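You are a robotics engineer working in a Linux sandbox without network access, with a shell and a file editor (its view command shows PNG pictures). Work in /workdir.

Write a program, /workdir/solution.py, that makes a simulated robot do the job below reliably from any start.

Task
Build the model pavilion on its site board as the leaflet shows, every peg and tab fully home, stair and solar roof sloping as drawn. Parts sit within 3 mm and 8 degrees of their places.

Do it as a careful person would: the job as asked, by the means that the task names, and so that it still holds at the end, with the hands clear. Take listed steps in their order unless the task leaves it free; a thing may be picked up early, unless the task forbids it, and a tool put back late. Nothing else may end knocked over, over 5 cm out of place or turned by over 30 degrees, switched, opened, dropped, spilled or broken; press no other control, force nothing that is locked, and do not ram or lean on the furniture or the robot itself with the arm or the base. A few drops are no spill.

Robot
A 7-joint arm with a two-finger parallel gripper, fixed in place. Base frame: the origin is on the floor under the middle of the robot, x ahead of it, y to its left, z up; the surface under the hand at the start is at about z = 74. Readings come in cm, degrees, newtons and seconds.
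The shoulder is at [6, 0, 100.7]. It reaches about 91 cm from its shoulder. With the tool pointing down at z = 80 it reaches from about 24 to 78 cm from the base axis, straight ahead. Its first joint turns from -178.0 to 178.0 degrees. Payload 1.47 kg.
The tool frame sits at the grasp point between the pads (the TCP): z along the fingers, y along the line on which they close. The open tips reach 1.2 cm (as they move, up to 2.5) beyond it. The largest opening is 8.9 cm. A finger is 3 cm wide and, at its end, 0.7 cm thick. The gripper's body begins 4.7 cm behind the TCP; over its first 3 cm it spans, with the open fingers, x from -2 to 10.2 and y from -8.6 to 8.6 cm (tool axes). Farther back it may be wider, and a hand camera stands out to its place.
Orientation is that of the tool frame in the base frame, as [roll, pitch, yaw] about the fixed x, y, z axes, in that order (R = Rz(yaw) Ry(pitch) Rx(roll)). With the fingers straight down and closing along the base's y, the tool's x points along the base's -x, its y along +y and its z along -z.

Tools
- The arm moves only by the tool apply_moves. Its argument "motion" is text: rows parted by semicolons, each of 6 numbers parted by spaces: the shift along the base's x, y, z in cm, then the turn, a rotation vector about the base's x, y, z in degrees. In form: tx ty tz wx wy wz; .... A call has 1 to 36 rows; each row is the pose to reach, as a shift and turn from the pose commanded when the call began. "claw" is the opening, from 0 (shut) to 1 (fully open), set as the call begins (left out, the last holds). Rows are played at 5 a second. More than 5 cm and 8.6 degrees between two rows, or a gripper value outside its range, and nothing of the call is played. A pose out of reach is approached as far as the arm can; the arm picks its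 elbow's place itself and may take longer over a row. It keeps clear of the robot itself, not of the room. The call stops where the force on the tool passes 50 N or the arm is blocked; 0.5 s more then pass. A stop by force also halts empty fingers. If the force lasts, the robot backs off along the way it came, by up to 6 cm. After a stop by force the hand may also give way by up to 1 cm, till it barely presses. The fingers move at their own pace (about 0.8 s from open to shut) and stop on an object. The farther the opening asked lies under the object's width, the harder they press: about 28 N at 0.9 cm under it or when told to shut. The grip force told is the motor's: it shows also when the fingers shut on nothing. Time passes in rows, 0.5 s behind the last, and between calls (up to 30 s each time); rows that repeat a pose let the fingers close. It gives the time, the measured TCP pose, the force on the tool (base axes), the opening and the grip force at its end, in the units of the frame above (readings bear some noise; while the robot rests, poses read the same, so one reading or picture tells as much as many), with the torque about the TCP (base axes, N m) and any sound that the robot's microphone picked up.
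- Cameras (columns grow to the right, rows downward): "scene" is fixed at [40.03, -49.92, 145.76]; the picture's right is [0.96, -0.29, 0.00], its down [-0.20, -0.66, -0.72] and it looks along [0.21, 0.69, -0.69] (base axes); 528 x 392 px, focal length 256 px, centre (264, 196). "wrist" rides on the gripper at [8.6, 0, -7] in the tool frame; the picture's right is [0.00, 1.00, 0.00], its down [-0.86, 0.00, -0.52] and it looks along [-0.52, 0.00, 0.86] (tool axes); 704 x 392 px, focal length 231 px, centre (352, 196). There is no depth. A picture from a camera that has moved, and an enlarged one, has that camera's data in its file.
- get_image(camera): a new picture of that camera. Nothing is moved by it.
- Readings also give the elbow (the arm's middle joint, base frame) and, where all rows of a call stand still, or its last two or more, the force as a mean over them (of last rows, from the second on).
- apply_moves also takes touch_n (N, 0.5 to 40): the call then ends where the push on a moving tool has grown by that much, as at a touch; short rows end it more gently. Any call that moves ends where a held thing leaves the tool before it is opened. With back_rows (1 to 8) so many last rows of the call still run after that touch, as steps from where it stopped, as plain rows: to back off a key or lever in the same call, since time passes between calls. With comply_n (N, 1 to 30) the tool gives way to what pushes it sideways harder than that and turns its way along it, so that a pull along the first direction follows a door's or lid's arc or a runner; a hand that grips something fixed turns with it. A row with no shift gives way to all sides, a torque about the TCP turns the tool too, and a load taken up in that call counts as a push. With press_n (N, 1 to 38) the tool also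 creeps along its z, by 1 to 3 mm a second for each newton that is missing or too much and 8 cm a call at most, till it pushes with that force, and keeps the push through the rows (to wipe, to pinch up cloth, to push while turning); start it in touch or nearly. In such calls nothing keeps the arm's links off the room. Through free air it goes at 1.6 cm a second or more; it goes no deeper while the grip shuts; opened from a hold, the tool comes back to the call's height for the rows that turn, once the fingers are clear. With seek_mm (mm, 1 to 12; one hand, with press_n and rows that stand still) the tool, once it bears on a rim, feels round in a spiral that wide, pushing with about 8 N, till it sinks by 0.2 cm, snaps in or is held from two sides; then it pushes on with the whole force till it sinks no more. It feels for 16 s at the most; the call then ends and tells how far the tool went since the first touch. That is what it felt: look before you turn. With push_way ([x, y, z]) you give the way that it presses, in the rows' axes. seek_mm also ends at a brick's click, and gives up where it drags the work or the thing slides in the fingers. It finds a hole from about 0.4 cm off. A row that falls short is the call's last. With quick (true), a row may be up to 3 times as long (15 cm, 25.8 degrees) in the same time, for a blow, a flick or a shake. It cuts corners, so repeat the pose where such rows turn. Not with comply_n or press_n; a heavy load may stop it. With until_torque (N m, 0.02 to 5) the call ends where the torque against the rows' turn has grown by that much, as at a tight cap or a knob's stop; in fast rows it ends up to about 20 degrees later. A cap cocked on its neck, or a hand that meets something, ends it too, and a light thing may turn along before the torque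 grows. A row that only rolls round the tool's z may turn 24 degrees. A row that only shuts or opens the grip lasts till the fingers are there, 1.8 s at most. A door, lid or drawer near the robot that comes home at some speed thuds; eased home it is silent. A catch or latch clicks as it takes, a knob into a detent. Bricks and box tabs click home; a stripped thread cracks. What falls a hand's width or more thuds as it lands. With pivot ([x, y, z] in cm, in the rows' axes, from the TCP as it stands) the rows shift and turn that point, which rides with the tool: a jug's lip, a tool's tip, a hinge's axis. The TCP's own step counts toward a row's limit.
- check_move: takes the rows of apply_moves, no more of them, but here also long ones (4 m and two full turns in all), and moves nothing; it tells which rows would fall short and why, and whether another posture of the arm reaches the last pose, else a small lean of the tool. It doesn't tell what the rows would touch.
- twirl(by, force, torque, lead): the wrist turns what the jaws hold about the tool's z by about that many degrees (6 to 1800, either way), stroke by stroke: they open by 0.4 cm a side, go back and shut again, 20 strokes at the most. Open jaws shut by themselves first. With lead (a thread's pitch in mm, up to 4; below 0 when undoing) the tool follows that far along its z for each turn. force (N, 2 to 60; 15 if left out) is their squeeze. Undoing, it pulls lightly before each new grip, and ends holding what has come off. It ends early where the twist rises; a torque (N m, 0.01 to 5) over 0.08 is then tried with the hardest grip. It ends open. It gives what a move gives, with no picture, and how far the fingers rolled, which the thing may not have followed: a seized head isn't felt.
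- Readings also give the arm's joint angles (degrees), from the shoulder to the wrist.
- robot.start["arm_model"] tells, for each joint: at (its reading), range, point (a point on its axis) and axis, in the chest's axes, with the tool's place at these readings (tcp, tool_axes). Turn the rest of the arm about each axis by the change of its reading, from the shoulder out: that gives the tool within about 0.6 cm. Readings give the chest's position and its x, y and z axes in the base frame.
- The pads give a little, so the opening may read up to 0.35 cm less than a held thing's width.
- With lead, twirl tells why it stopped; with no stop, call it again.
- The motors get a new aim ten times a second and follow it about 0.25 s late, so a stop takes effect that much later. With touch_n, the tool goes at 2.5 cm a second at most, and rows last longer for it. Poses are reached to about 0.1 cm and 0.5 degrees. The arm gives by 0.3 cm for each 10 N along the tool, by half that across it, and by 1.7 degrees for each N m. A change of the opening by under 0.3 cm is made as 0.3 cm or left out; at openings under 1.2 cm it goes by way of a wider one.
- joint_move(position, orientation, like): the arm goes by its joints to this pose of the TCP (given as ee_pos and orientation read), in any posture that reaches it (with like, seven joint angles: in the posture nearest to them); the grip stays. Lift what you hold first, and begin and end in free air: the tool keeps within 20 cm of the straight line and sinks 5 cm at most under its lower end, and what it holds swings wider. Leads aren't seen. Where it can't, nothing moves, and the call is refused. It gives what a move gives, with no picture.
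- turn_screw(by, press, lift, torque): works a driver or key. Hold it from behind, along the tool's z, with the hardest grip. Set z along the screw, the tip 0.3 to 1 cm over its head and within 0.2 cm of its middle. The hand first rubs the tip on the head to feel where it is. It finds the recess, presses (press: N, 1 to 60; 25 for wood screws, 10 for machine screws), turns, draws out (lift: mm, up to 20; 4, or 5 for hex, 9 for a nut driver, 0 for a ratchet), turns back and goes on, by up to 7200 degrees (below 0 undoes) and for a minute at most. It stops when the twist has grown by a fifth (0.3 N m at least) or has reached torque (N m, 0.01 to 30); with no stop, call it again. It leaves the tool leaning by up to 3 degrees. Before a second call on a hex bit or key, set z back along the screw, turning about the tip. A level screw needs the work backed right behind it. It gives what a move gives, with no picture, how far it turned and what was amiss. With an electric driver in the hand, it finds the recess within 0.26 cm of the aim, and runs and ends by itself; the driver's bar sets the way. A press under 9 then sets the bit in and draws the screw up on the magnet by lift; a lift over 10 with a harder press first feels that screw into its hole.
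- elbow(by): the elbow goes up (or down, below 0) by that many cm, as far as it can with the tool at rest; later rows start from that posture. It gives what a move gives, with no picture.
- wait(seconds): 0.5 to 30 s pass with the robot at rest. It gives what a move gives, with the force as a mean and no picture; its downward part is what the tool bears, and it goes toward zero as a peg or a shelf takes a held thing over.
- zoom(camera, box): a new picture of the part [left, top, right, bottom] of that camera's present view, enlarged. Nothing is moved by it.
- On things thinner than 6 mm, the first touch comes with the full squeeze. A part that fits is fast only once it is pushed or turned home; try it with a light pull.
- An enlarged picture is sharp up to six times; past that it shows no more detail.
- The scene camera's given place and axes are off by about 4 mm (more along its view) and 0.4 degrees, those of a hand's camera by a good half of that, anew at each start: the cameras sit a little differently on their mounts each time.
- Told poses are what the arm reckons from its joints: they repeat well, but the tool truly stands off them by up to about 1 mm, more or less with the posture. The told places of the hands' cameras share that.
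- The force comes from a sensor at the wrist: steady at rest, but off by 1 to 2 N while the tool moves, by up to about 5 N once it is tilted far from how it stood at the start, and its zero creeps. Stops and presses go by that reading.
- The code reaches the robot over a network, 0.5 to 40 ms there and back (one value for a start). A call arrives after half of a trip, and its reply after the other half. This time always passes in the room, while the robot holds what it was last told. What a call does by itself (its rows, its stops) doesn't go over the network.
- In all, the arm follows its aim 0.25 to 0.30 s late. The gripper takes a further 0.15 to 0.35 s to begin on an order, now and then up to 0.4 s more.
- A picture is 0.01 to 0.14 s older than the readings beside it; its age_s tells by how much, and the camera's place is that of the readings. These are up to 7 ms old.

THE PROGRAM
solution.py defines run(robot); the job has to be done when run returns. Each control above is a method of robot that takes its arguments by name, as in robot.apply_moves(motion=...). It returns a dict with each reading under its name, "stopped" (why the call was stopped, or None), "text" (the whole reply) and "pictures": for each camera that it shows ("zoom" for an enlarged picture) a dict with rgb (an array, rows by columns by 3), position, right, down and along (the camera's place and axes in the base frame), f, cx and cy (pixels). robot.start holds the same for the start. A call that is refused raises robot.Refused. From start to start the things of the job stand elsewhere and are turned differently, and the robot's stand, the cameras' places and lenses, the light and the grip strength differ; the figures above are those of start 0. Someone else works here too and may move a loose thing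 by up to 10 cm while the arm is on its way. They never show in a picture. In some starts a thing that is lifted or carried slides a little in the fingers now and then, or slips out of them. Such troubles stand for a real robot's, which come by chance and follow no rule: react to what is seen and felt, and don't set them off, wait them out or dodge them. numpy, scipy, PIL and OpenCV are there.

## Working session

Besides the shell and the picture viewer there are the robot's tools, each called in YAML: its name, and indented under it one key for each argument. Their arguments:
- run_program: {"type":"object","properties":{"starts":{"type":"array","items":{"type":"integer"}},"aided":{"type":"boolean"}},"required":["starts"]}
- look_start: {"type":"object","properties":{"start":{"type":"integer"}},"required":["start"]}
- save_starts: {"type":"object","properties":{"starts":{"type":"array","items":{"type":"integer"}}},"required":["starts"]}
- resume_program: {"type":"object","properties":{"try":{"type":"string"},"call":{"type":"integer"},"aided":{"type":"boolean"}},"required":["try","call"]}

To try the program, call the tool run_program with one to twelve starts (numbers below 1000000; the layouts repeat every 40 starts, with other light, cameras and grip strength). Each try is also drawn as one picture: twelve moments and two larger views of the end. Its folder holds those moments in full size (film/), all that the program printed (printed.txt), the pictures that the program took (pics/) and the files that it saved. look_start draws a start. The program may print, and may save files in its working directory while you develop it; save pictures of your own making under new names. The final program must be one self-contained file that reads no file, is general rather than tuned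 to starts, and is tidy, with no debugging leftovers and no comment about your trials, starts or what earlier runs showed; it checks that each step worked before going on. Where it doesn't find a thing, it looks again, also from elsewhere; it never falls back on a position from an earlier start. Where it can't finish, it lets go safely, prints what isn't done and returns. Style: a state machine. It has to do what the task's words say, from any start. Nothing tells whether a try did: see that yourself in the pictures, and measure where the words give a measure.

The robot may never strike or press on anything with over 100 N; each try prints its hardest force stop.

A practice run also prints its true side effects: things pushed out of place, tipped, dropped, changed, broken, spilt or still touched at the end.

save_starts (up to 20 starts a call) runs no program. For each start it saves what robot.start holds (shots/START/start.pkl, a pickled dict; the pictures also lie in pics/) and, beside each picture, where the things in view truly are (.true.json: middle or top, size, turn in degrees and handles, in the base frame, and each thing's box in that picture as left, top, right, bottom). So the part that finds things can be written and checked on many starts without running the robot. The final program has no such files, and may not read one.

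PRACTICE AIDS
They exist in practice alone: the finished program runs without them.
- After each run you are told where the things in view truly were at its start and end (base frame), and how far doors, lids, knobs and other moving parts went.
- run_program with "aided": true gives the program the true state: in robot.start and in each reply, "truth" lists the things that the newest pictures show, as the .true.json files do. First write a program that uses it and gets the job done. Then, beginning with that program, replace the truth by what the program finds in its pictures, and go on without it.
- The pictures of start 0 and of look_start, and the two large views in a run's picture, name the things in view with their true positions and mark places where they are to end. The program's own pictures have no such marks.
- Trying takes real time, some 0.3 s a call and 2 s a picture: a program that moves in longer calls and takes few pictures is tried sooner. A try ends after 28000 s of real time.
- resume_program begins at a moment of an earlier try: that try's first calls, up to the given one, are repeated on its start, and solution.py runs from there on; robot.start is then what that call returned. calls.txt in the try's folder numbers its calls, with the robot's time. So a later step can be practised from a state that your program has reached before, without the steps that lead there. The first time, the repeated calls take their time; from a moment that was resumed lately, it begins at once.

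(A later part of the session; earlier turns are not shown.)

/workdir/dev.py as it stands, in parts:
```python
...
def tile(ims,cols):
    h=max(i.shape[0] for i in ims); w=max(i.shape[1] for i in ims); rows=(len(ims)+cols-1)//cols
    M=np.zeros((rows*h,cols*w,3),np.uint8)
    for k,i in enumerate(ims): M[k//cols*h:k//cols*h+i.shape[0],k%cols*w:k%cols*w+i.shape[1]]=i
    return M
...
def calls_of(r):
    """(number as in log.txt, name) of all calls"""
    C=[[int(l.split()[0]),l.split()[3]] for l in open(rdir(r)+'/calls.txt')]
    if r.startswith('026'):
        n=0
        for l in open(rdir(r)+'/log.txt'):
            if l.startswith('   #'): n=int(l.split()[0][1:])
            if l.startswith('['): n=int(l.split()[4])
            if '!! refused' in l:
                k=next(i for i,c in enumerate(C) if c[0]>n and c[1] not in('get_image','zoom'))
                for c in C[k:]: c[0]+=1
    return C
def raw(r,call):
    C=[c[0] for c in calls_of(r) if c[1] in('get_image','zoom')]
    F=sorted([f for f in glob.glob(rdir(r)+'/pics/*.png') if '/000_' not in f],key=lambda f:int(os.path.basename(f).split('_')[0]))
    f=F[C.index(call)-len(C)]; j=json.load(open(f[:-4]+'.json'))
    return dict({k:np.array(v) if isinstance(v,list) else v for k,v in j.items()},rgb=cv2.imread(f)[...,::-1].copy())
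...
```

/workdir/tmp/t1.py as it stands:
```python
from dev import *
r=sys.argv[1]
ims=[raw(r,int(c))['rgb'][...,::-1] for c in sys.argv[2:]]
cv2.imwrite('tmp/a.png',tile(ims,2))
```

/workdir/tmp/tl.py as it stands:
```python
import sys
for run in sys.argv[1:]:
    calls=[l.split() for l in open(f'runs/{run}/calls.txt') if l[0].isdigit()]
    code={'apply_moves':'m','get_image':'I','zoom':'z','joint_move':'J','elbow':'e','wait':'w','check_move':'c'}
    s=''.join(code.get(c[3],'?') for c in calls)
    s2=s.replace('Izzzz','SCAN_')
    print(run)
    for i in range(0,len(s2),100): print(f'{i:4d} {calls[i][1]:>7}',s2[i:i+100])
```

View /workdir/tmp/a.png

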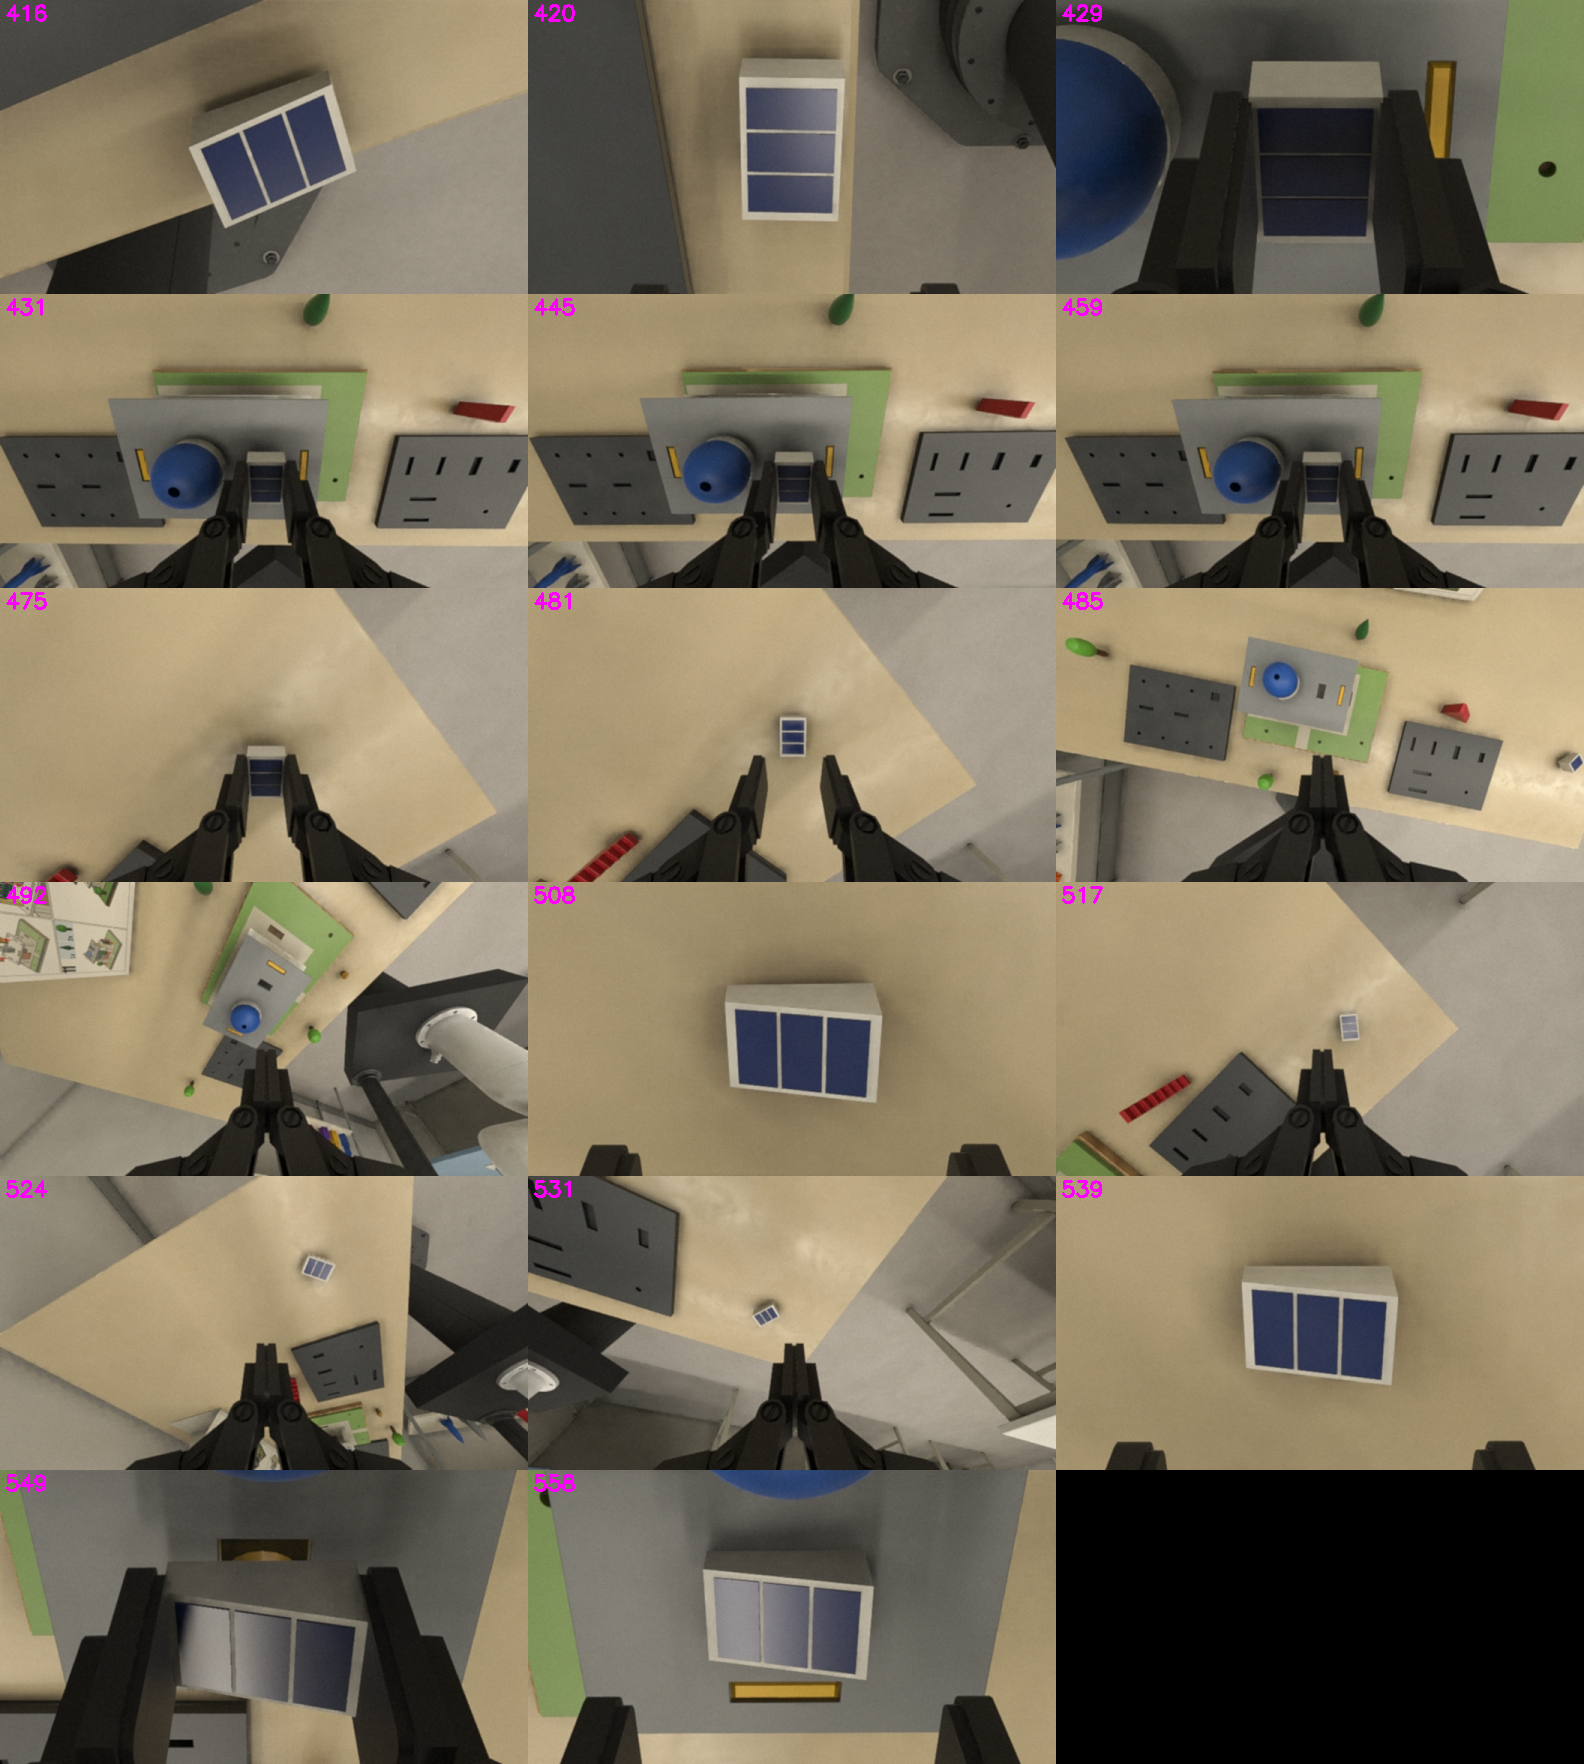

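```bash
cd /workdir; cat > tmp/t10.py <<'EOF'
from dev import *
ims=[]
for r in sys.argv[1:]:
    C=calls_of(r); names=[c[1] for c in C]
    G=[i for i,n in enumerate(names) if n=='get_image']
    scan=[names[i+1:i+5]==['zoom']*4 for i in G]
    for k in range(1,len(G)):
        if scan[k] and not scan[k-1] and not all(scan[k:]):
            nxt=next(j for j in range(k,len(G)) if not scan[j])
            print(r,C[G[k-1]][0],C[G[k]][0],C[G[nxt]][0],'moves between',G[k]-G[k-1]-2)
            for c in (C[G[k-1]][0],C[G[k]][0],C[G[nxt]][0]):
                im=cv2.resize(raw(r,c)['rgb'][...,::-1],(352,196),interpolation=cv2.INTER_AREA).copy()
                cv2.putText(im,f'{r[-2:]}:{c}',(5,20),0,0.6,(255,0,255),2); ims.append(im)
cv2.imwrite('tmp/a.png',tile(ims,3))
EOF
PYTHONPATH=$PYTHONPATH:. python3 tmp/t10.py 045_start24 045_start25 045_start27 046_start28 046_start30 046_start31 047_start32 047_start34
```

```text
045_start24 334 346 367 moves between 10
045_start24 367 380 401 moves between 11
045_start25 425 429 451 moves between 2
045_start27 427 431 454 moves between 2
046_start28 477 481 502 moves between 2
046_start30 204 216 237 moves between 10
046_start30 380 393 414 moves between 11
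046_start31 88 98 119 moves between 8
047_start32 506 510 531 moves between 2
047_start34 175 187 208 moves between 10
```

View /workdir/tmp/a.png

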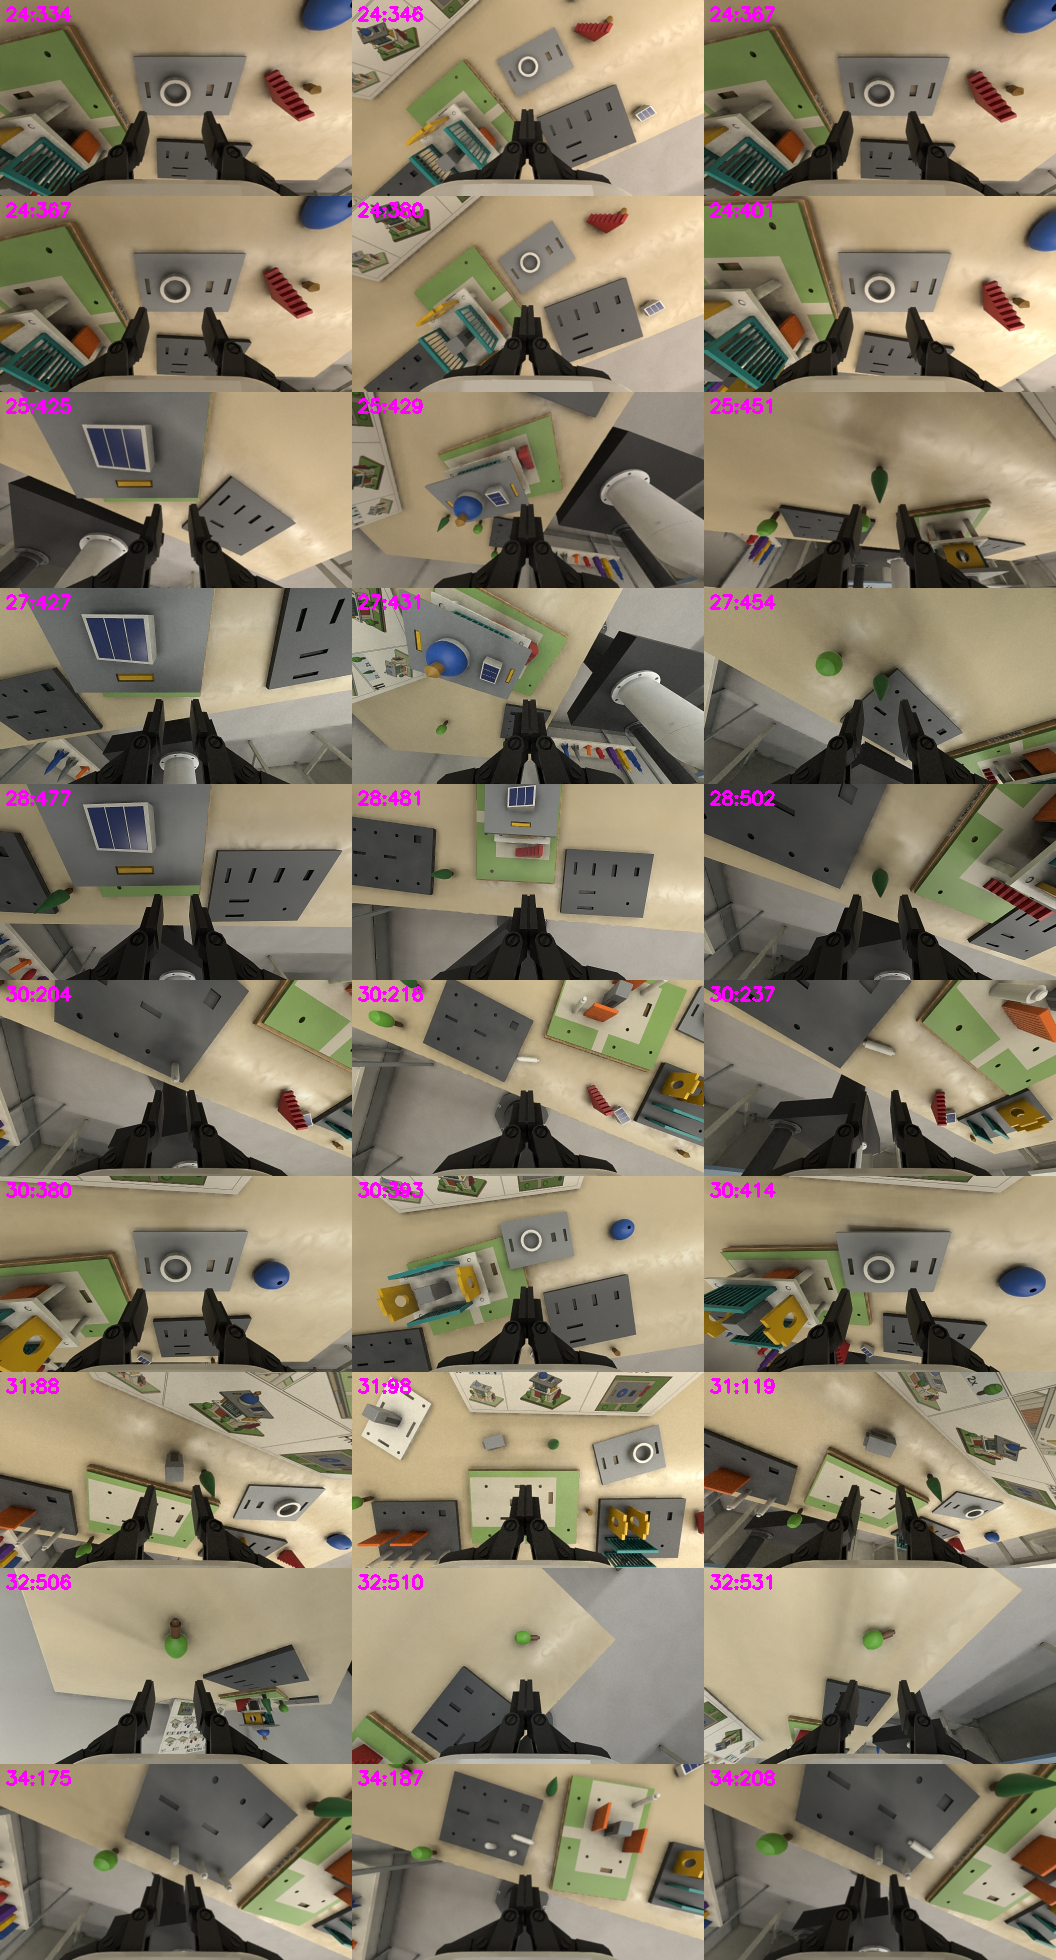

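run_program:
  starts: [36,37,38,39]

```text
start 36: the program ran to its end; ended at 1002 s after 630 calls; force stops 0; side effects: none; picture: runs/048_start36/film.png
truly, at the start (base frame, cm): model site board middle [38.9, 43.9, 74.9], turned -124.0 degrees; grey lift core middle [37.8, 64.5, 76.5], turned 160.0 degrees; white column middle [4.3, 62.5, 77.2], turned -54.0 degrees; white column middle [7.3, 58.5, 77.2], turned -54.0 degrees; white column middle [10.3, 54.5, 77.2], turned -54.0 degrees; white column middle [13.2, 50.4, 77.2], turned -54.0 degrees; orange wall middle [9.3, 65.0, 76.9], turned -54.0 degrees; yellow end wall middle [48.9, 25.1, 77.2], turned -49.0 degrees; teal window screen middle [46.9, 18.8, 76.9], turned -49.0 degrees; round tree middle [15.2, 40.0, 76.8], turned -21.0 degrees; orange wall middle [13.6, 59.2, 76.9], turned -54.0 degrees; yellow end wall middle [51.8, 21.8, 77.2], turned -49.0 degrees; teal window screen middle [43.9, 16.1, 76.9], turned -49.0 degrees; round tree middle [26.2, 65.1, 76.8], turned 41.0 degrees; pointed tree middle [-8.9, 63.7, 77.5], turned 129.0 degrees; red stair middle [66.4, 11.7, 74.9], turned -121.0 degrees
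truly, at the end (base frame, cm): model site board middle [38.9, 43.9, 74.9], turned -124.0 degrees; white column middle [41.9, 52.7, 78.0], turned -79.0 degrees; yellow end wall middle [45.2, 50.5, 83.0], turned 55.0 degrees; round tree middle [37.9, 54.9, 78.0], turned 46.0 degrees; yellow end wall middle [37.9, 39.9, 83.0], turned 56.0 degrees; teal window screen middle [38.3, 47.4, 82.7], turned 56.0 degrees; round tree middle [31.7, 45.8, 78.0], turned 109.0 degrees; pointed tree middle [28.1, 38.0, 78.7], turned 106.0 degrees; solar roof middle [39.6, 42.3, 86.4], turned -125.0 degrees; gold lantern middle [42.6, 46.8, 90.1], turned -24.0 degrees; white upper floor middle [41.6, 45.2, 82.7], turned 56.0 degrees; grey roof middle [41.6, 45.2, 86.1], turned -125.0 degrees; blue dome middle [42.7, 46.8, 87.8], turned 166.0 degrees; leaflet middle [62.9, 66.0, 87.3], turned -51.0 degrees; model parts holder middle [13.2, 59.7, 74.5], turned -54.0 degrees; model parts holder middle [51.5, 16.8, 74.5], turned -48.0 degrees

start 37: the program ran to its end; ended at 35 s after 36 calls; force stops 0; side effects: none; picture: runs/048_start37/film.png
truly, at the start (base frame, cm): model site board middle [46.0, -14.5, 74.9], turned -96.0 degrees; grey lift core middle [29.7, -7.7, 76.5], turned -38.0 degrees; white column middle [33.5, 20.0, 77.2], turned -84.0 degrees; white column middle [34.0, 15.0, 77.2], turned -84.0 degrees; white column middle [34.6, 10.1, 77.2], turned -84.0 degrees; white column middle [35.1, 5.1, 77.2], turned -84.0 degrees; orange wall middle [39.1, 19.6, 76.9], turned -84.0 degrees; yellow end wall middle [42.3, -35.8, 77.2], turned -90.0 degrees; teal window screen middle [36.6, -39.3, 76.9], turned -90.0 degrees; round tree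 middle [47.2, 30.5, 76.8], turned -27.0 degrees; orange wall middle [39.8, 12.4, 76.9], turned -84.0 degrees; yellow end wall middle [42.3, -40.3, 77.2], turned -90.0 degrees; teal window screen middle [32.6, -39.3, 76.9], turned -90.0 degrees; round tree middle [30.7, 32.0, 76.8], turned 12.0 degrees; pointed tree middle [60.6, -3.5, 77.5], turned -40.0 degrees; red stair middle [31.1, -20.8, 76.8], turned 159.0 degrees
truly, at the end (base frame, cm): model site board middle [46.0, -14.5, 74.9], turned -96.0 degrees; grey lift core middle [29.7, -7.7, 76.5], turned -38.0 degrees; white column middle [33.5, 20.0, 77.2], turned -84.0 degrees; white column middle [34.0, 15.0, 77.2], turned -84.0 degrees; white column middle [34.6, 10.1, 77.2], turned -84.0 degrees; white column middle [35.1, 5.1, 77.2], turned -84.0 degrees; orange wall middle [39.1, 19.6, 76.9], turned -84.0 degrees; yellow end wall middle [42.3, -35.8, 77.2], turned -90.0 degrees; teal window screen middle [36.6, -39.3, 76.9], turned -90.0 degrees; round tree middle [47.2, 30.5, 76.8], turned -27.0 degrees; orange wall middle [39.8, 12.4, 76.9], turned -84.0 degrees; yellow end wall middle [42.3, -40.3, 77.2], turned -90.0 degrees; teal window screen middle [32.6, -39.3, 76.9], turned -90.0 degrees; round tree middle [30.7, 32.0, 76.8], turned 12.0 degrees; pointed tree middle [60.6, -3.5, 77.5], turned -40.0 degrees; red stair middle [31.1, -20.8, 76.8], turned 159.0 degrees
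Not done, as the site board was not found: lift core, orange wall, orange wall, column, column, column, column, upper floor, yellow end wall, yellow end wall, window screen, window screen, roof, dome, solar roof, lantern, stair, pointed tree, round tree, round tree

start 38: the program ran to its end; ended at 850 s after 584 calls; force stops 0; side effects: none; picture: runs/048_start38/film.png
truly, at the start (base frame, cm): model site board middle [43.9, -3.1, 74.9], turned -94.0 degrees; grey lift core middle [28.3, 8.8, 76.5], turned 77.0 degrees; white column middle [27.5, 31.0, 77.2], turned -90.0 degrees; white column middle [27.5, 26.0, 77.2], turned -90.0 degrees; white column middle [27.5, 21.0, 77.2], turned -90.0 degrees; white column middle [27.5, 16.0, 77.2], turned -90.0 degrees; orange wall middle [33.0, 30.0, 76.9], turned -90.0 degrees; yellow end wall middle [36.5, -25.5, 77.2], turned -90.0 degrees; teal window screen middle [30.8, -29.0, 76.9], turned -90.0 degrees; round tree middle [41.9, 31.5, 76.8], turned -136.0 degrees; orange wall middle [33.0, 22.8, 76.9], turned -90.0 degrees; yellow end wall middle [36.5, -30.0, 77.2], turned -90.0 degrees; teal window screen middle [26.8, -29.0, 76.9], turned -90.0 degrees; round tree middle [31.1, 40.9, 76.8], turned 15.0 degrees; pointed tree middle [26.3, -4.5, 77.5], turned 176.0 degrees; red stair middle [31.1, -50.7, 76.8], turned 70.0 degrees
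truly, at the end (base frame, cm): model site board middle [43.8, -3.1, 74.9], turned -94.0 degrees; yellow end wall middle [46.1, 5.6, 83.0], turned 86.0 degrees; round tree middle [37.5, 5.9, 78.0], turned -22.0 degrees; orange wall middle [41.7, 1.4, 77.7], turned -95.0 degrees; yellow end wall middle [45.1, -7.1, 83.0], turned -94.0 degrees; teal window screen middle [41.6, -0.4, 82.7], turned 86.0 degrees; round tree middle [36.7, -5.1, 78.0], turned 41.0 degrees; pointed tree middle [37.5, -13.7, 78.7], turned 156.0 degrees; red stair middle [46.0, -9.7, 78.0], turned -94.0 degrees; solar roof middle [45.4, -4.2, 86.4], turned -94.0 degrees; gold lantern middle [45.8, 1.2, 90.1], turned 9.0 degrees; white upper floor middle [45.6, -0.7, 82.7], turned 86.0 degrees; grey roof middle [45.6, -0.7, 86.1], turned -94.0 degrees; blue dome middle [45.8, 1.2, 87.8], turned 31.0 degrees; leaflet middle [74.9, -5.7, 87.3], turned -90.0 degrees; model parts holder middle [33.0, 23.5, 74.5], turned -90.0 degrees

start 39: the program ran to its end; ended at 760 s after 526 calls; force stops 0; side effects: none; picture: runs/048_start39/film.png
truly, at the start (base frame, cm): model site board middle [41.4, 6.8, 74.9], turned 6.0 degrees; grey lift core middle [37.2, 46.9, 76.5], turned -143.0 degrees; white column middle [30.9, 38.0, 77.2], turned -93.0 degrees; white column middle [30.6, 33.0, 77.2], turned -93.0 degrees; white column middle [30.4, 28.0, 77.2], turned -93.0 degrees; white column middle [30.1, 23.0, 77.2], turned -93.0 degrees; orange wall middle [36.4, 36.7, 76.9], turned -93.0 degrees; yellow end wall middle [42.0, -11.9, 77.2], turned -93.0 degrees; teal window screen middle [36.1, -15.2, 76.9], turned -93.0 degrees; round tree middle [61.2, 11.2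, 76.8], turned 54.0 degrees; orange wall middle [35.9, 29.5, 76.9], turned -93.0 degrees; yellow end wall middle [41.8, -16.4, 77.2], turned -93.0 degrees; teal window screen middle [32.1, -15.0, 76.9], turned -93.0 degrees; round tree middle [49.3, 22.9, 76.8], turned -12.0 degrees; pointed tree middle [44.8, 44.9, 77.5], turned -18.0 degrees; red stair middle [45.1, -33.1, 76.9], turned 20.0 degrees
truly, at the end (base frame, cm): model site board middle [41.5, 6.8, 74.9], turned 6.0 degrees; orange wall middle [40.2, 12.2, 77.7], turned 6.0 degrees; yellow end wall middle [32.5, 7.4, 83.0], turned 6.0 degrees; teal window screen middle [38.5, 12.0, 82.7], turned 6.0 degrees; round tree middle [44.7, 0.1, 78.0], turned -45.0 degrees; yellow end wall middle [45.3, 8.7, 83.0], turned 6.0 degrees; round tree middle [33.8, -1.0, 78.0], turned -124.0 degrees; pointed tree middle [53.0, 2.5, 78.7], turned -57.0 degrees; red stair middle [47.6, 10.1, 78.0], turned 5.0 degrees; solar roof middle [42.4, 8.5, 86.4], turned 6.0 degrees; gold lantern middle [37.0, 7.8, 90.1], turned -115.0 degrees; white upper floor middle [38.9, 8.0, 82.7], turned -174.0 degrees; grey roof middle [38.9, 8.1, 86.1], turned 6.0 degrees; blue dome middle [37.0, 7.9, 87.8], turned 122.0 degrees; model parts holder middle [36.0, 30.2, 74.5], turned -93.0 degrees; model parts holder middle [38.1, -19.8, 74.5], turned -93.0 degrees
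```

```bash
cd /workdir; cp solution.py old/solution_048.py; python3 tmp/tl.py 048_start37 048_start36 048_start38 048_start39; PYTHONPATH=$PYTHONPATH:. python3 tmp/t1.py 048_start37 $(awk '$4=="get_image"{printf "%s ",$1}' runs/048_start37/calls.txt); cat src/e_find.py
```

```text
048_start37
   0     3.6 JmSCAN_JmSCAN_JmSCAN_JmSCAN_JmSCAN_m
048_start36
   0     3.5 JmSCAN_JmSCAN_JmSCAN_JmSCAN_JmSCAN_JmSCAN_JmSCAN_mmSCAN_mmSCAN_mmSCAN_mmSCAN_mmSCAN_mmIzmmmmmmmIzmmm
 100   106.7 mIzmmIzmmmmmmmIzmmmmIzmmIzmmmmmmmIzmmmmIzmmIzmmmmmmmIzmmmmIzmmIzmmmmmmmIzmmmmIzmmIzmmmmmmmIzmmmmIzmm
 200   256.3 IzmmmmmmmIzmmmmIzmmIzmmmmmmmmIzmmmmIzmmIzmmmmmmmIzmmmmIzmmIzmmmmmmmIzmmmmIzmmIzmmmmmmmIzmmmmIzmmIzmm
 300   435.7 mmmmmIzmmmmIzmmIzmmmmmmmIzmmmmIzmmIzmmmmmmmIzmmmmIzmmIzmmmmmmmIzmmmmIzmmIzmmmmmmmIzmIzmmmmIzmmIzmmIz
 400   600.4 mmmmmmmIzmmmmIzmmIzmmIzmmmmmmmIzmIzmmmmIzmmIzmmIzmmmmmmmmIzmIzmmmmIzmmIzmmmmmmmmmmSCAN_mmSCAN_mmSCAN
 500   759.1 _mmIzmmIzmmmmmmmIzmmmmIzmmIzmmIzmmmmmmmIzmIzmmmmIzmmmIzmmmmmmmIzmmmmIzmmIzmmmmmmmIzmmmmIzmmIzmmmmmmm
 600   972.4 IzmmmmIzmmSCAN_mmSCAN_mmSCAN_m
048_start38
   0     1.2 mJmSCAN_JmSCAN_JmSCAN_JmSCAN_JmSCAN_mmSCAN_JmSCAN_mmSCAN_mmSCAN_mmSCAN_mmSCAN_mmSCAN_mmIzmmmmmmmIzmm
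 100   105.6 mmmmmIzmmIzmmmmmmmIzmmmmmmmIzmmIzmmmmmmmIzmIzmIzmmmmIzmmIzmmmmmmmIzmmmmIzmmIzmmmmmmmIzmmmmIzmmIzmmmm
 200   246.7 mmmIzmmmmIzmmIzmmmmmmmIzmmmmIzmmIzmmmmmmmmmmSCAN_mmSCAN_mmSCAN_mmIzmmmmmmmIzmmmmIzmmIzmmmmmmmmIzmmmm
 300   387.4 IzmmmIzmmmmmmmIzmmmmIzmmIzmmmmmmmmIzmmmmIzmmmIzmmmmmmmmIzmmmmIzmmmIzmmmmmmmIzmmmmIzmmIzmmmmmmmmIzmmm
 400   567.6 mIzmmIzmmmmmmmmIzmmmmIzmmIzmmmmmmmIzmmmmIzmmIzmmmmmmmmmmSCAN_mmSCAN_mmSCAN_mmIzmmmmmmmIzmIzmmmmIzmmI
 500   718.1 zmmmmmmmIzmmmmIzmmIzmmmmmmmIzmmmmIzmmmIzmmmmmmmIzmmmmmmmmmmIzmmSCAN_mmSCAN_mmSCAN_m
048_start39
   0     3.4 JmSCAN_JmSCAN_JmSCAN_JmSCAN_JmSCAN_mmSCAN_JmSCAN_mmSCAN_mmSCAN_mmSCAN_mmSCAN_mmIzmmmmmmmIzmmmmIzmmIz
 100   114.9 mmmmmmmIzmIzmmmmmmmmmmIzmmIzmmmmmmmIzmmmmmmmmmmmmmmmmIzmmmmIzmmIzmmmmmmmIzmmmmIzmmIzmmmmmmmIzmmmmIzm
 200   258.7 mIzmmmmmmmIzmmmmIzmmIzmmmmmmmIzmmmmIzmmIzmmmmmmmIzmmmmIzmmIzmmmmmmmIzmmmmmmmIzmmIzmmmmmmmIzmmmmIzmmI
 300   408.8 zmmmmmmmIzmmmmIzmmIzmmmmmmmIzmmmmmmmmmmmmmIzmmIzmmmmmmmIzmmmmIzmmIzmmmmmmmmIzmmmmIzmmIzmmmmmmmIzmmmm
 400   573.2 IzmmIzmmmmmmmIzmIzmmmmIzmmIzmmmmmmmIzmIzmmmmIzmmIzmmmmmmmIzmmmmIzmmIzmmmmmmmIzmmmmIzmmIzmmmmmmmIzmmm
 500   737.4 mIzmmSCAN_mmSCAN_mmSCAN_m

# ---------------------------------------------------------------- finding things
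LIKELY, SURE = 0.9, 1.35     # merits of a find: its share of fitting colour plus its share of fitting edges
CLEAR = 0.62                 # the least share of fitting edges of a thing that is there
STILL = np.array([0.15, 0.15, 0.1, 1.5, 1.5, 2.0])      # spread for a thing that was measured before


def dropped(points, eye, z):
    """Where the lines from the eye through the points meet that height."""
    return eye + (points - eye) * (z - eye[2]) / np.minimum(points[:, 2:] - eye[2], -0.5)


def loose_spread(kind, leaning):
    """How far a pose that came from colours alone may be off."""
    large = kind.shape.radius > 7
    lean = (4.0 if large else 7.0) if leaning else (0.5 if large else 4.0)
    return np.array([0.3, 0.3, 0.4 if leaning else 0.15, lean, lean, min(8.0, 30 / kind.shape.radius)])


def unlike(things, degrees, count):
    """The first so many of the things that are turned from each other by more than that."""
    found = []
    for thing in things:
        if len(found) < count and all(apart(thing.kind, thing.T, other.T)[1] > degrees for other in found):
            found.append(thing)
    return found


class Table:
    """The table's top: its height and its outline as far as it was seen."""

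    def __init__(self, z, pictures, corner):
        self.z = z
        wood = np.max([p.flatten(p.map('table') * p.unhidden, np.r_[corner, z], 1.0, (240, 240)) for p in pictures], 0)
        wood = cv2.morphologyEx((wood > 0.6).astype(np.uint8), cv2.MORPH_OPEN, np.ones((3, 3)))
        wood = cv2.morphologyEx(cv2.morphologyEx(wood, cv2.MORPH_CLOSE, np.ones((5, 5))), cv2.MORPH_OPEN, np.ones((6, 6)))
        wood = wood if wood.any() else wood + 1     # with no wood in sight, the top may be anywhere
        patches = sorted(cv2.findContours(wood, cv2.RETR_EXTERNAL, cv2.CHAIN_APPROX_SIMPLE)[0], key=cv2.contourArea)
        large = [p for p in patches if cv2.contourArea(p) > 0.3 * cv2.contourArea(patches[-1])]
        self.outline = (cv2.convexHull(np.vstack(large))[:, 0] + 0.5 + corner).astype(np.float32)

    def inside(self, point):
        """How far the point lies inside the outline."""
        return cv2.pointPolygonTest(self.outline, (float(point[0]), float(point[1])), True)

    def places(self, shoulder):
        """Points spread over the part of the top that the arm can reach."""
        points = [np.r_[shoulder[:2] + radius * turn(Z, bearing)[:2, 0], self.z]
                  for bearing in range(-90, 91, 30) for radius in (32, 62)]
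        return [p for p in points if self.inside(p) > 0]

    def covers(self, picture, height=0.0):
        """The pixels that show the top, or what stands on it up to that height and juts out by half as much."""
        rim = np.vstack([along_edge(a, b, 3) for a, b in zip(self.outline, np.roll(self.outline, 1, 0))] + [self.outline])
        rim = (np.insert(rim, 2, self.z, axis=1)[:, None] + box(height, height, (0, height))).reshape(-1, 3)
        ahead = apply(inv(picture.T), rim)[:, 2] > 1
        canvas = np.zeros(picture.size[::-1], np.uint8)
        cv2.fillConvexPoly(canvas, cv2.convexHull(picture.project(rim[ahead]).astype(np.int32)), 1)
        return canvas > 0


class Finder:
    """Looks in some pictures for things that the known ones don't account for. phantoms: finds that proved false."""

    def __init__(self, pictures, table, known, phantoms=()):
        self.pictures, self.table, self.known, self.phantoms = pictures, table, list(known), phantoms
        self.flats = [t for t in known if t.kind in FLAT_KINDS and tilt_of(t.T) < 5]
        self.seen = {p: p.unhidden & table.covers(p, 5) for p in pictures}
        self.open = {p: self.unclaimed(p) for p in pictures}

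    def unclaimed(self, picture):
        """The pixels of a colour that neither a known thing nor the floor has there, or among edges that none has."""
        colours, edges = reduce(np.logical_or, map(picture.claim, self.known), np.zeros((2, *picture.size[::-1]), bool))
        colours = colours | ~self.table.covers(picture) & (np.maximum(picture.map('pale'), picture.map('grey')) > 0.2)
        strange = picture.edges & self.seen[picture] & colours & ~edges
        gap = 3.4 * picture.f / max(picture.eye[2] - self.table.z - 2, 12)
        return self.seen[picture] & (~colours | bridged(strange, gap) & ~edges)

    def ground(self, points):
        """The height of the table, or of the highest flat thing, under each point."""
        z = np.full(len(points), self.table.z)
        for thing in self.flats:
            low, high = thing.kind.shape.blocks[0]
            local = apply(inv(thing.T), points)
            over = ((local > low) & (local < high))[:, :2].all(1)
            z = np.where(over, np.maximum(z, thing.T[2, 3] + high[2]), z)
        return z

    def strike(self, picture, uv, over):
        """Where the pixel's ray first comes that near to the ground."""
        levels = sorted([t.T[2, 3] + t.kind.shape.blocks[0, 1, 2] for t in self.flats] + [self.table.z], reverse=True)
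        points = np.array([picture.cast(uv, z + over) for z in levels])
        return points[np.argmax(self.ground(points) > np.array(levels) - 0.01)]

    def spots(self, kind, colour):
        """Places where patches of that colour lie which may belong to the kind, the likeliest first."""
        extent = np.sort(np.ptp(kind.shape.points, axis=0))
        over = min(extent[1], np.ptp(kind.shape.points[:, 2])) / 2
        found = []
        for picture in self.pictures:
            patch = ((picture.map(colour) > 0.5) & self.open[picture]).astype(np.uint8)
            scale = picture.f / (picture.eye[2] - self.table.z - over)
            gap, sliver = (max(2, int(cm * scale)) for cm in (min(0.13 * kind.shape.radius, 0.7), 0.25))
            patch = cv2.morphologyEx(patch, cv2.MORPH_CLOSE, np.ones((gap, gap)))
            patch = cv2.morphologyEx(patch, cv2.MORPH_OPEN, np.ones((sliver + 1, sliver + 1)))
            _, _, stats, centres = cv2.connectedComponentsWithStats(patch)
            for area, centre in zip(stats[1:, cv2.CC_STAT_AREA], centres[1:]):
                spot = self.strike(picture, centre, over)
                share = area / picture.scale(spot) ** 2 / (extent[1] * extent[2] * 0.7)
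                if 0.08 < share < 8 and self.table.inside(spot) > -3:
                    found.append((min(share, 1 / share), spot))
        spots, near = [], 0.5 * kind.shape.radius + 1
        votes = [sum(v for v, other in found if np.linalg.norm(spot - other) < near) + vote for vote, spot in found]
        for i in np.argsort(votes)[::-1]:
            if all(np.linalg.norm(found[i][1] - other) > near for other in spots):
                spots.append(found[i][1])
        return spots

    def match(self, things, spot, slide):
        """Slides each thing by up to that far to where its colours fit best: (gain, share that fits, thing)."""
        kind = things[0].kind
        palette, cell = kind.shape.palette, kind.shape.radius / 18
        inner, slide = 30, int(slide / cell)
        outer = 2 * (inner + slide)
        corner = spot - np.array([1, 1, 0]) * outer / 2 * cell
        views = []
        showing = [p for p in self.pictures if p.shows(spot, -kind.shape.radius * p.scale(spot) / 2)]
        for picture in sorted(showing, key=lambda p: (not p.sees(spot), angle_between(p.eye - spot, Z)))[:4]:
            maps = {c: picture.flatten(picture.map(c), corner, cell, (outer, outer)) for c in palette + [kind.colour]}
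            maps[kind.colour] = cv2.morphologyEx(maps[kind.colour], cv2.MORPH_CLOSE, np.ones((3, 3)))
            seen, unclaimed = (picture.flatten(m[picture].astype(np.uint8), corner, cell, (outer, outer)).astype(np.float32)
                               for m in (self.seen, self.open))
            mine = np.max(list(maps.values()), 0)
            layers = [np.clip((4 * maps[c] + 2 * mine) / 3 - 1, -1 if c == kind.colour else -0.25, 1) * (c in COLOURS)
                      for c in palette] + [-maps[kind.colour]]
            views.append((picture.eye, [layer * unclaimed for layer in layers] + [seen]))
        found = []
        for thing in things if views else ():
            gain, area, whole = 0, 0, 1
            for eye, layers in views:
                canvas = paint(thing, eye, lambda p: (dropped(p, eye, spot[2]) - spot)[:, :2] / cell + inner, (2 * inner,) * 2)
                masks = [canvas == n + 1 for n in range(len(palette))] + [grown(canvas, 4) & (canvas == 0), canvas > 0]
                sums = [cv2.matchTemplate(layer, mask.astype(np.float32), cv2.TM_CCORR) for layer, mask in zip(layers, masks)]
                gain, area, whole = gain + sum(sums[:-1]), area + sums[-1], max(whole, masks[-1].sum())
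            row, column = np.unravel_index(np.argmax(gain), gain.shape)
            slid = Thing(kind, shifted(thing.T, np.array([column - slide, row - slide, 0]) * cell))
            found.append((float(gain[row, column]), float(gain[row, column] / max(area[row, column], 0.5 * whole)), slid))
        return sorted(found, key=lambda f: -f[0])

    def merit(self, thing):
        """How well a fitted thing suits the pictures; colour can't make up for edges that are missing."""
        colour = sum(share for _, share, _ in self.match([thing], thing.middle, 0))
        return thing.support + colour - 5 * max(CLEAR - thing.support, 0)

    def guesses(self, kind, spot):
        """The kind resting at the spot in every way; over a flat thing also with its peg sunk in."""
        step, ground = 15 if kind.shape.radius < 7 else 7.5, self.ground(spot[None])[0]
        ways = [(R, ground) for R, _ in kind.rests]
        if kind.shape.radius > 12:
            ways = [(np.eye(3), self.table.z)]
        elif ground > self.table.z:
            ways.append((np.eye(3), ground - PEG))
        for R, z in ways:
            period = 360 if abs(R[2, 2]) < 0.999 else 360 / kind.turns if kind.turns else 1
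            for yaw in np.arange(0, period, step):
                yield Thing(kind, kind.resting(turn(Z, yaw) @ R, *spot[:2], z))

    def leaning(self, matches):
        """Matches in any attitude, as of a thing that leans on another, bred from the given ones."""
        rng, kind = np.random.default_rng(0), matches[0][2].kind
        for degrees in (25, 15, 8, 4):
            tries, best = [], [thing for _, _, thing in matches[:60]]
            for parent in (best[:3] + unlike(best, 40, 4)) * 12:
                R = Rotation.from_rotvec(np.radians(rng.normal(0, degrees, 3))).as_matrix() @ parent.T[:3, :3]
                T = kind.resting(R, *parent.middle[:2], 0)
                points = apply(T, kind.shape.cloud)
                tries.append(Thing(kind, shifted(T, Z * (self.ground(points) - points[:, 2]).max())))
            matches = sorted(matches + self.match(tries, matches[0][2].middle, 1.0), key=lambda m: -m[0])
        return matches

    def possible(self, thing):
        """Whether the thing is on the table and takes no known thing's room."""
        shape = thing.kind.shape
        inner = apply(thing.T, shape.middle + 0.7 * (shape.cloud - shape.middle))
        taken = np.any([other.kind.shape.depth(apply(inv(other.T), inner)) > 0.1 for other in self.known], 0)
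        return self.table.inside(thing.middle) > -2 and taken.mean() < 0.12

    def haunts(self, thing):
        """Whether this is a weak find where one of its kind has proved false before."""
        near = (np.linalg.norm(t.middle - thing.middle) < 1.5 * t.kind.shape.radius for t in self.phantoms if t.kind is thing.kind)
        return thing.support < 0.78 and any(near)

    def best_of(self, fitted):
        """The thing that best suits the pictures and accounts for most edges, and its merit."""
        most = max([t.edges for t in fitted], default=0) + 1
        return max([(t, self.merit(t)) for t in fitted], default=(None, 0.0),
                   key=lambda r: r[1] + (r[0].support - 0.4) * r[0].edges / most + 0.08 * (tilt_of(r[0].T) < 20))

    def refined(self, matches, leaning):
        """The best of the unlike matches, fitted."""
        good = (t for gain, share, t in matches[:80] if share > 0.1 and gain > 0.7 * matches[0][0] and self.possible(t))
        return [fit(t, self.pictures, self.known, loose_spread(t.kind, leaning)) for t in unlike(good, 25, 6)]

    def at(self, kind, spot):
        """The best thing of that kind near the spot and its merit."""
        matches = self.match(list(self.guesses(kind, spot)), spot, 0.7 * kind.shape.radius + 1.2)
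        fitted = self.refined(matches, False)
        best, merit = self.best_of(fitted)
        if (merit < LIKELY or best.support < 0.8) and kind.shape.radius < 12 and matches and matches[0][1] > 0.2:
            best, merit = self.best_of(fitted + self.refined(self.leaning(matches), True))
        if best is None or best.support < 0.45 or kind.shape.radius > 12:
            return best, merit
        best = max(best, fit(best, self.pictures, self.known, loose_spread(kind, True)), key=lambda t: t.support)
        return self.confirm(best, 0.0)

    def likeliest(self, thing, margin):
        """The thing, or a lookalike turn of it for which the pictures show more edges, by that many cm.

        A lookalike that fits less closely has to show all the more.
        """
        rivals = [Thing(thing.kind, thing.T @ T) for T in thing.kind.lookalikes]
        rivals = [fit(t, self.pictures, self.known, STILL) for t in rivals
                  if apply(t.T, t.kind.shape.points)[:, 2].min() > self.table.z - 0.3 and self.possible(t)]
        leads = [(evidence(t, thing, self.pictures, self.known) - evidence(thing, t, self.pictures, self.known)
                  - 20 * max(thing.support - t.support, 0), t) for t in rivals if t.support > thing.support - 0.25]
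        return max([(margin, thing)] + leads, key=lambda lead: lead[0])[1]

    def confirm(self, thing, margin=1.5):
        """The thing measured anew, and its merit."""
        thing = self.likeliest(fit(thing, self.pictures, self.known, STILL), margin)
        return thing, self.merit(thing)

    def find(self, kind):
        """The best thing of that kind and its merit."""
        best = None, 0.0
        for colour in dict.fromkeys([kind.colour, kind.shape.palette[0]]):
            count = 12 if colour == 'grey' else 6       # shadows look grey too
            for spot in self.spots(kind, colour)[:count] if best[1] < LIKELY else ():
                thing, merit = self.at(kind, spot)
                if merit > best[1] and not self.haunts(thing):
                    best = thing, merit
                if best[1] > SURE:
                    break
        return best


def find_leaflet(pictures, table, shoulder):
    """The leaflet, a pale sheet that stands on the table and faces the robot, or None."""
    layers = {p: ((p.map('paper') - 2 * p.map('table') + 0.3) * p.unhidden, (p.map('table') - p.map('paper')) * p.unhidden)
              for p in pictures}

    def rim(inward):
        points = [(x, inward) for x in np.linspace(-19, 19, 12)]
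        points += [(side * (21 - inward), up) for side in (1, -1) for up in np.linspace(1.5, 16, 6)]
        return np.array(points) @ [X, SHEET_UP]

    def scores(places, margin):
        c, s = np.cos(np.radians(places[:, 2:])), np.sin(np.radians(places[:, 2:]))
        total = 0
        for i, probes in enumerate((np.vstack([rim(margin), rim(4 * margin)]), rim(-margin))):
            x, y, z = probes.T
            points = np.dstack([places[:, :1] + c * x - s * y, places[:, 1:2] + s * x + c * y, table.z + z + 0 * c])
            for picture in pictures:
                uv = (picture.project(points) - 0.5).astype(np.float32)
                total = total + cv2.remap(layers[picture][i], uv[..., 0], uv[..., 1], cv2.INTER_LINEAR).mean(1)
        return total

    low, high = table.outline.min(0), table.outline.max(0)
    places = np.array([(x, y, np.degrees(np.arctan2(y - shoulder[1], x - shoulder[0])) - 90 + aside)
                       for x in np.arange(low[0], high[0], 2.5) for y in np.arange(low[1], high[1], 2.5)
                       if table.inside((x, y)) > 0 for aside in range(-70, 71, 10)])
    rng = np.random.default_rng(0)
    for margin in (2.0, 1.4, 0.8, 0.4, 0.25, 0.25):
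        rated = np.concatenate([scores(chunk, margin) for chunk in np.array_split(places, len(places) // 4000 + 1)])
        best = places[np.argsort(-rated)[:20]]
        places = np.repeat(best, 60, 0) + rng.normal(size=(1200, 3)) * [0.7, 0.7, 2.2] * margin
    return Thing(LEAFLET, level(*best[0, :2], table.z, best[0, 2])) if rated.max() > 3 else None
```

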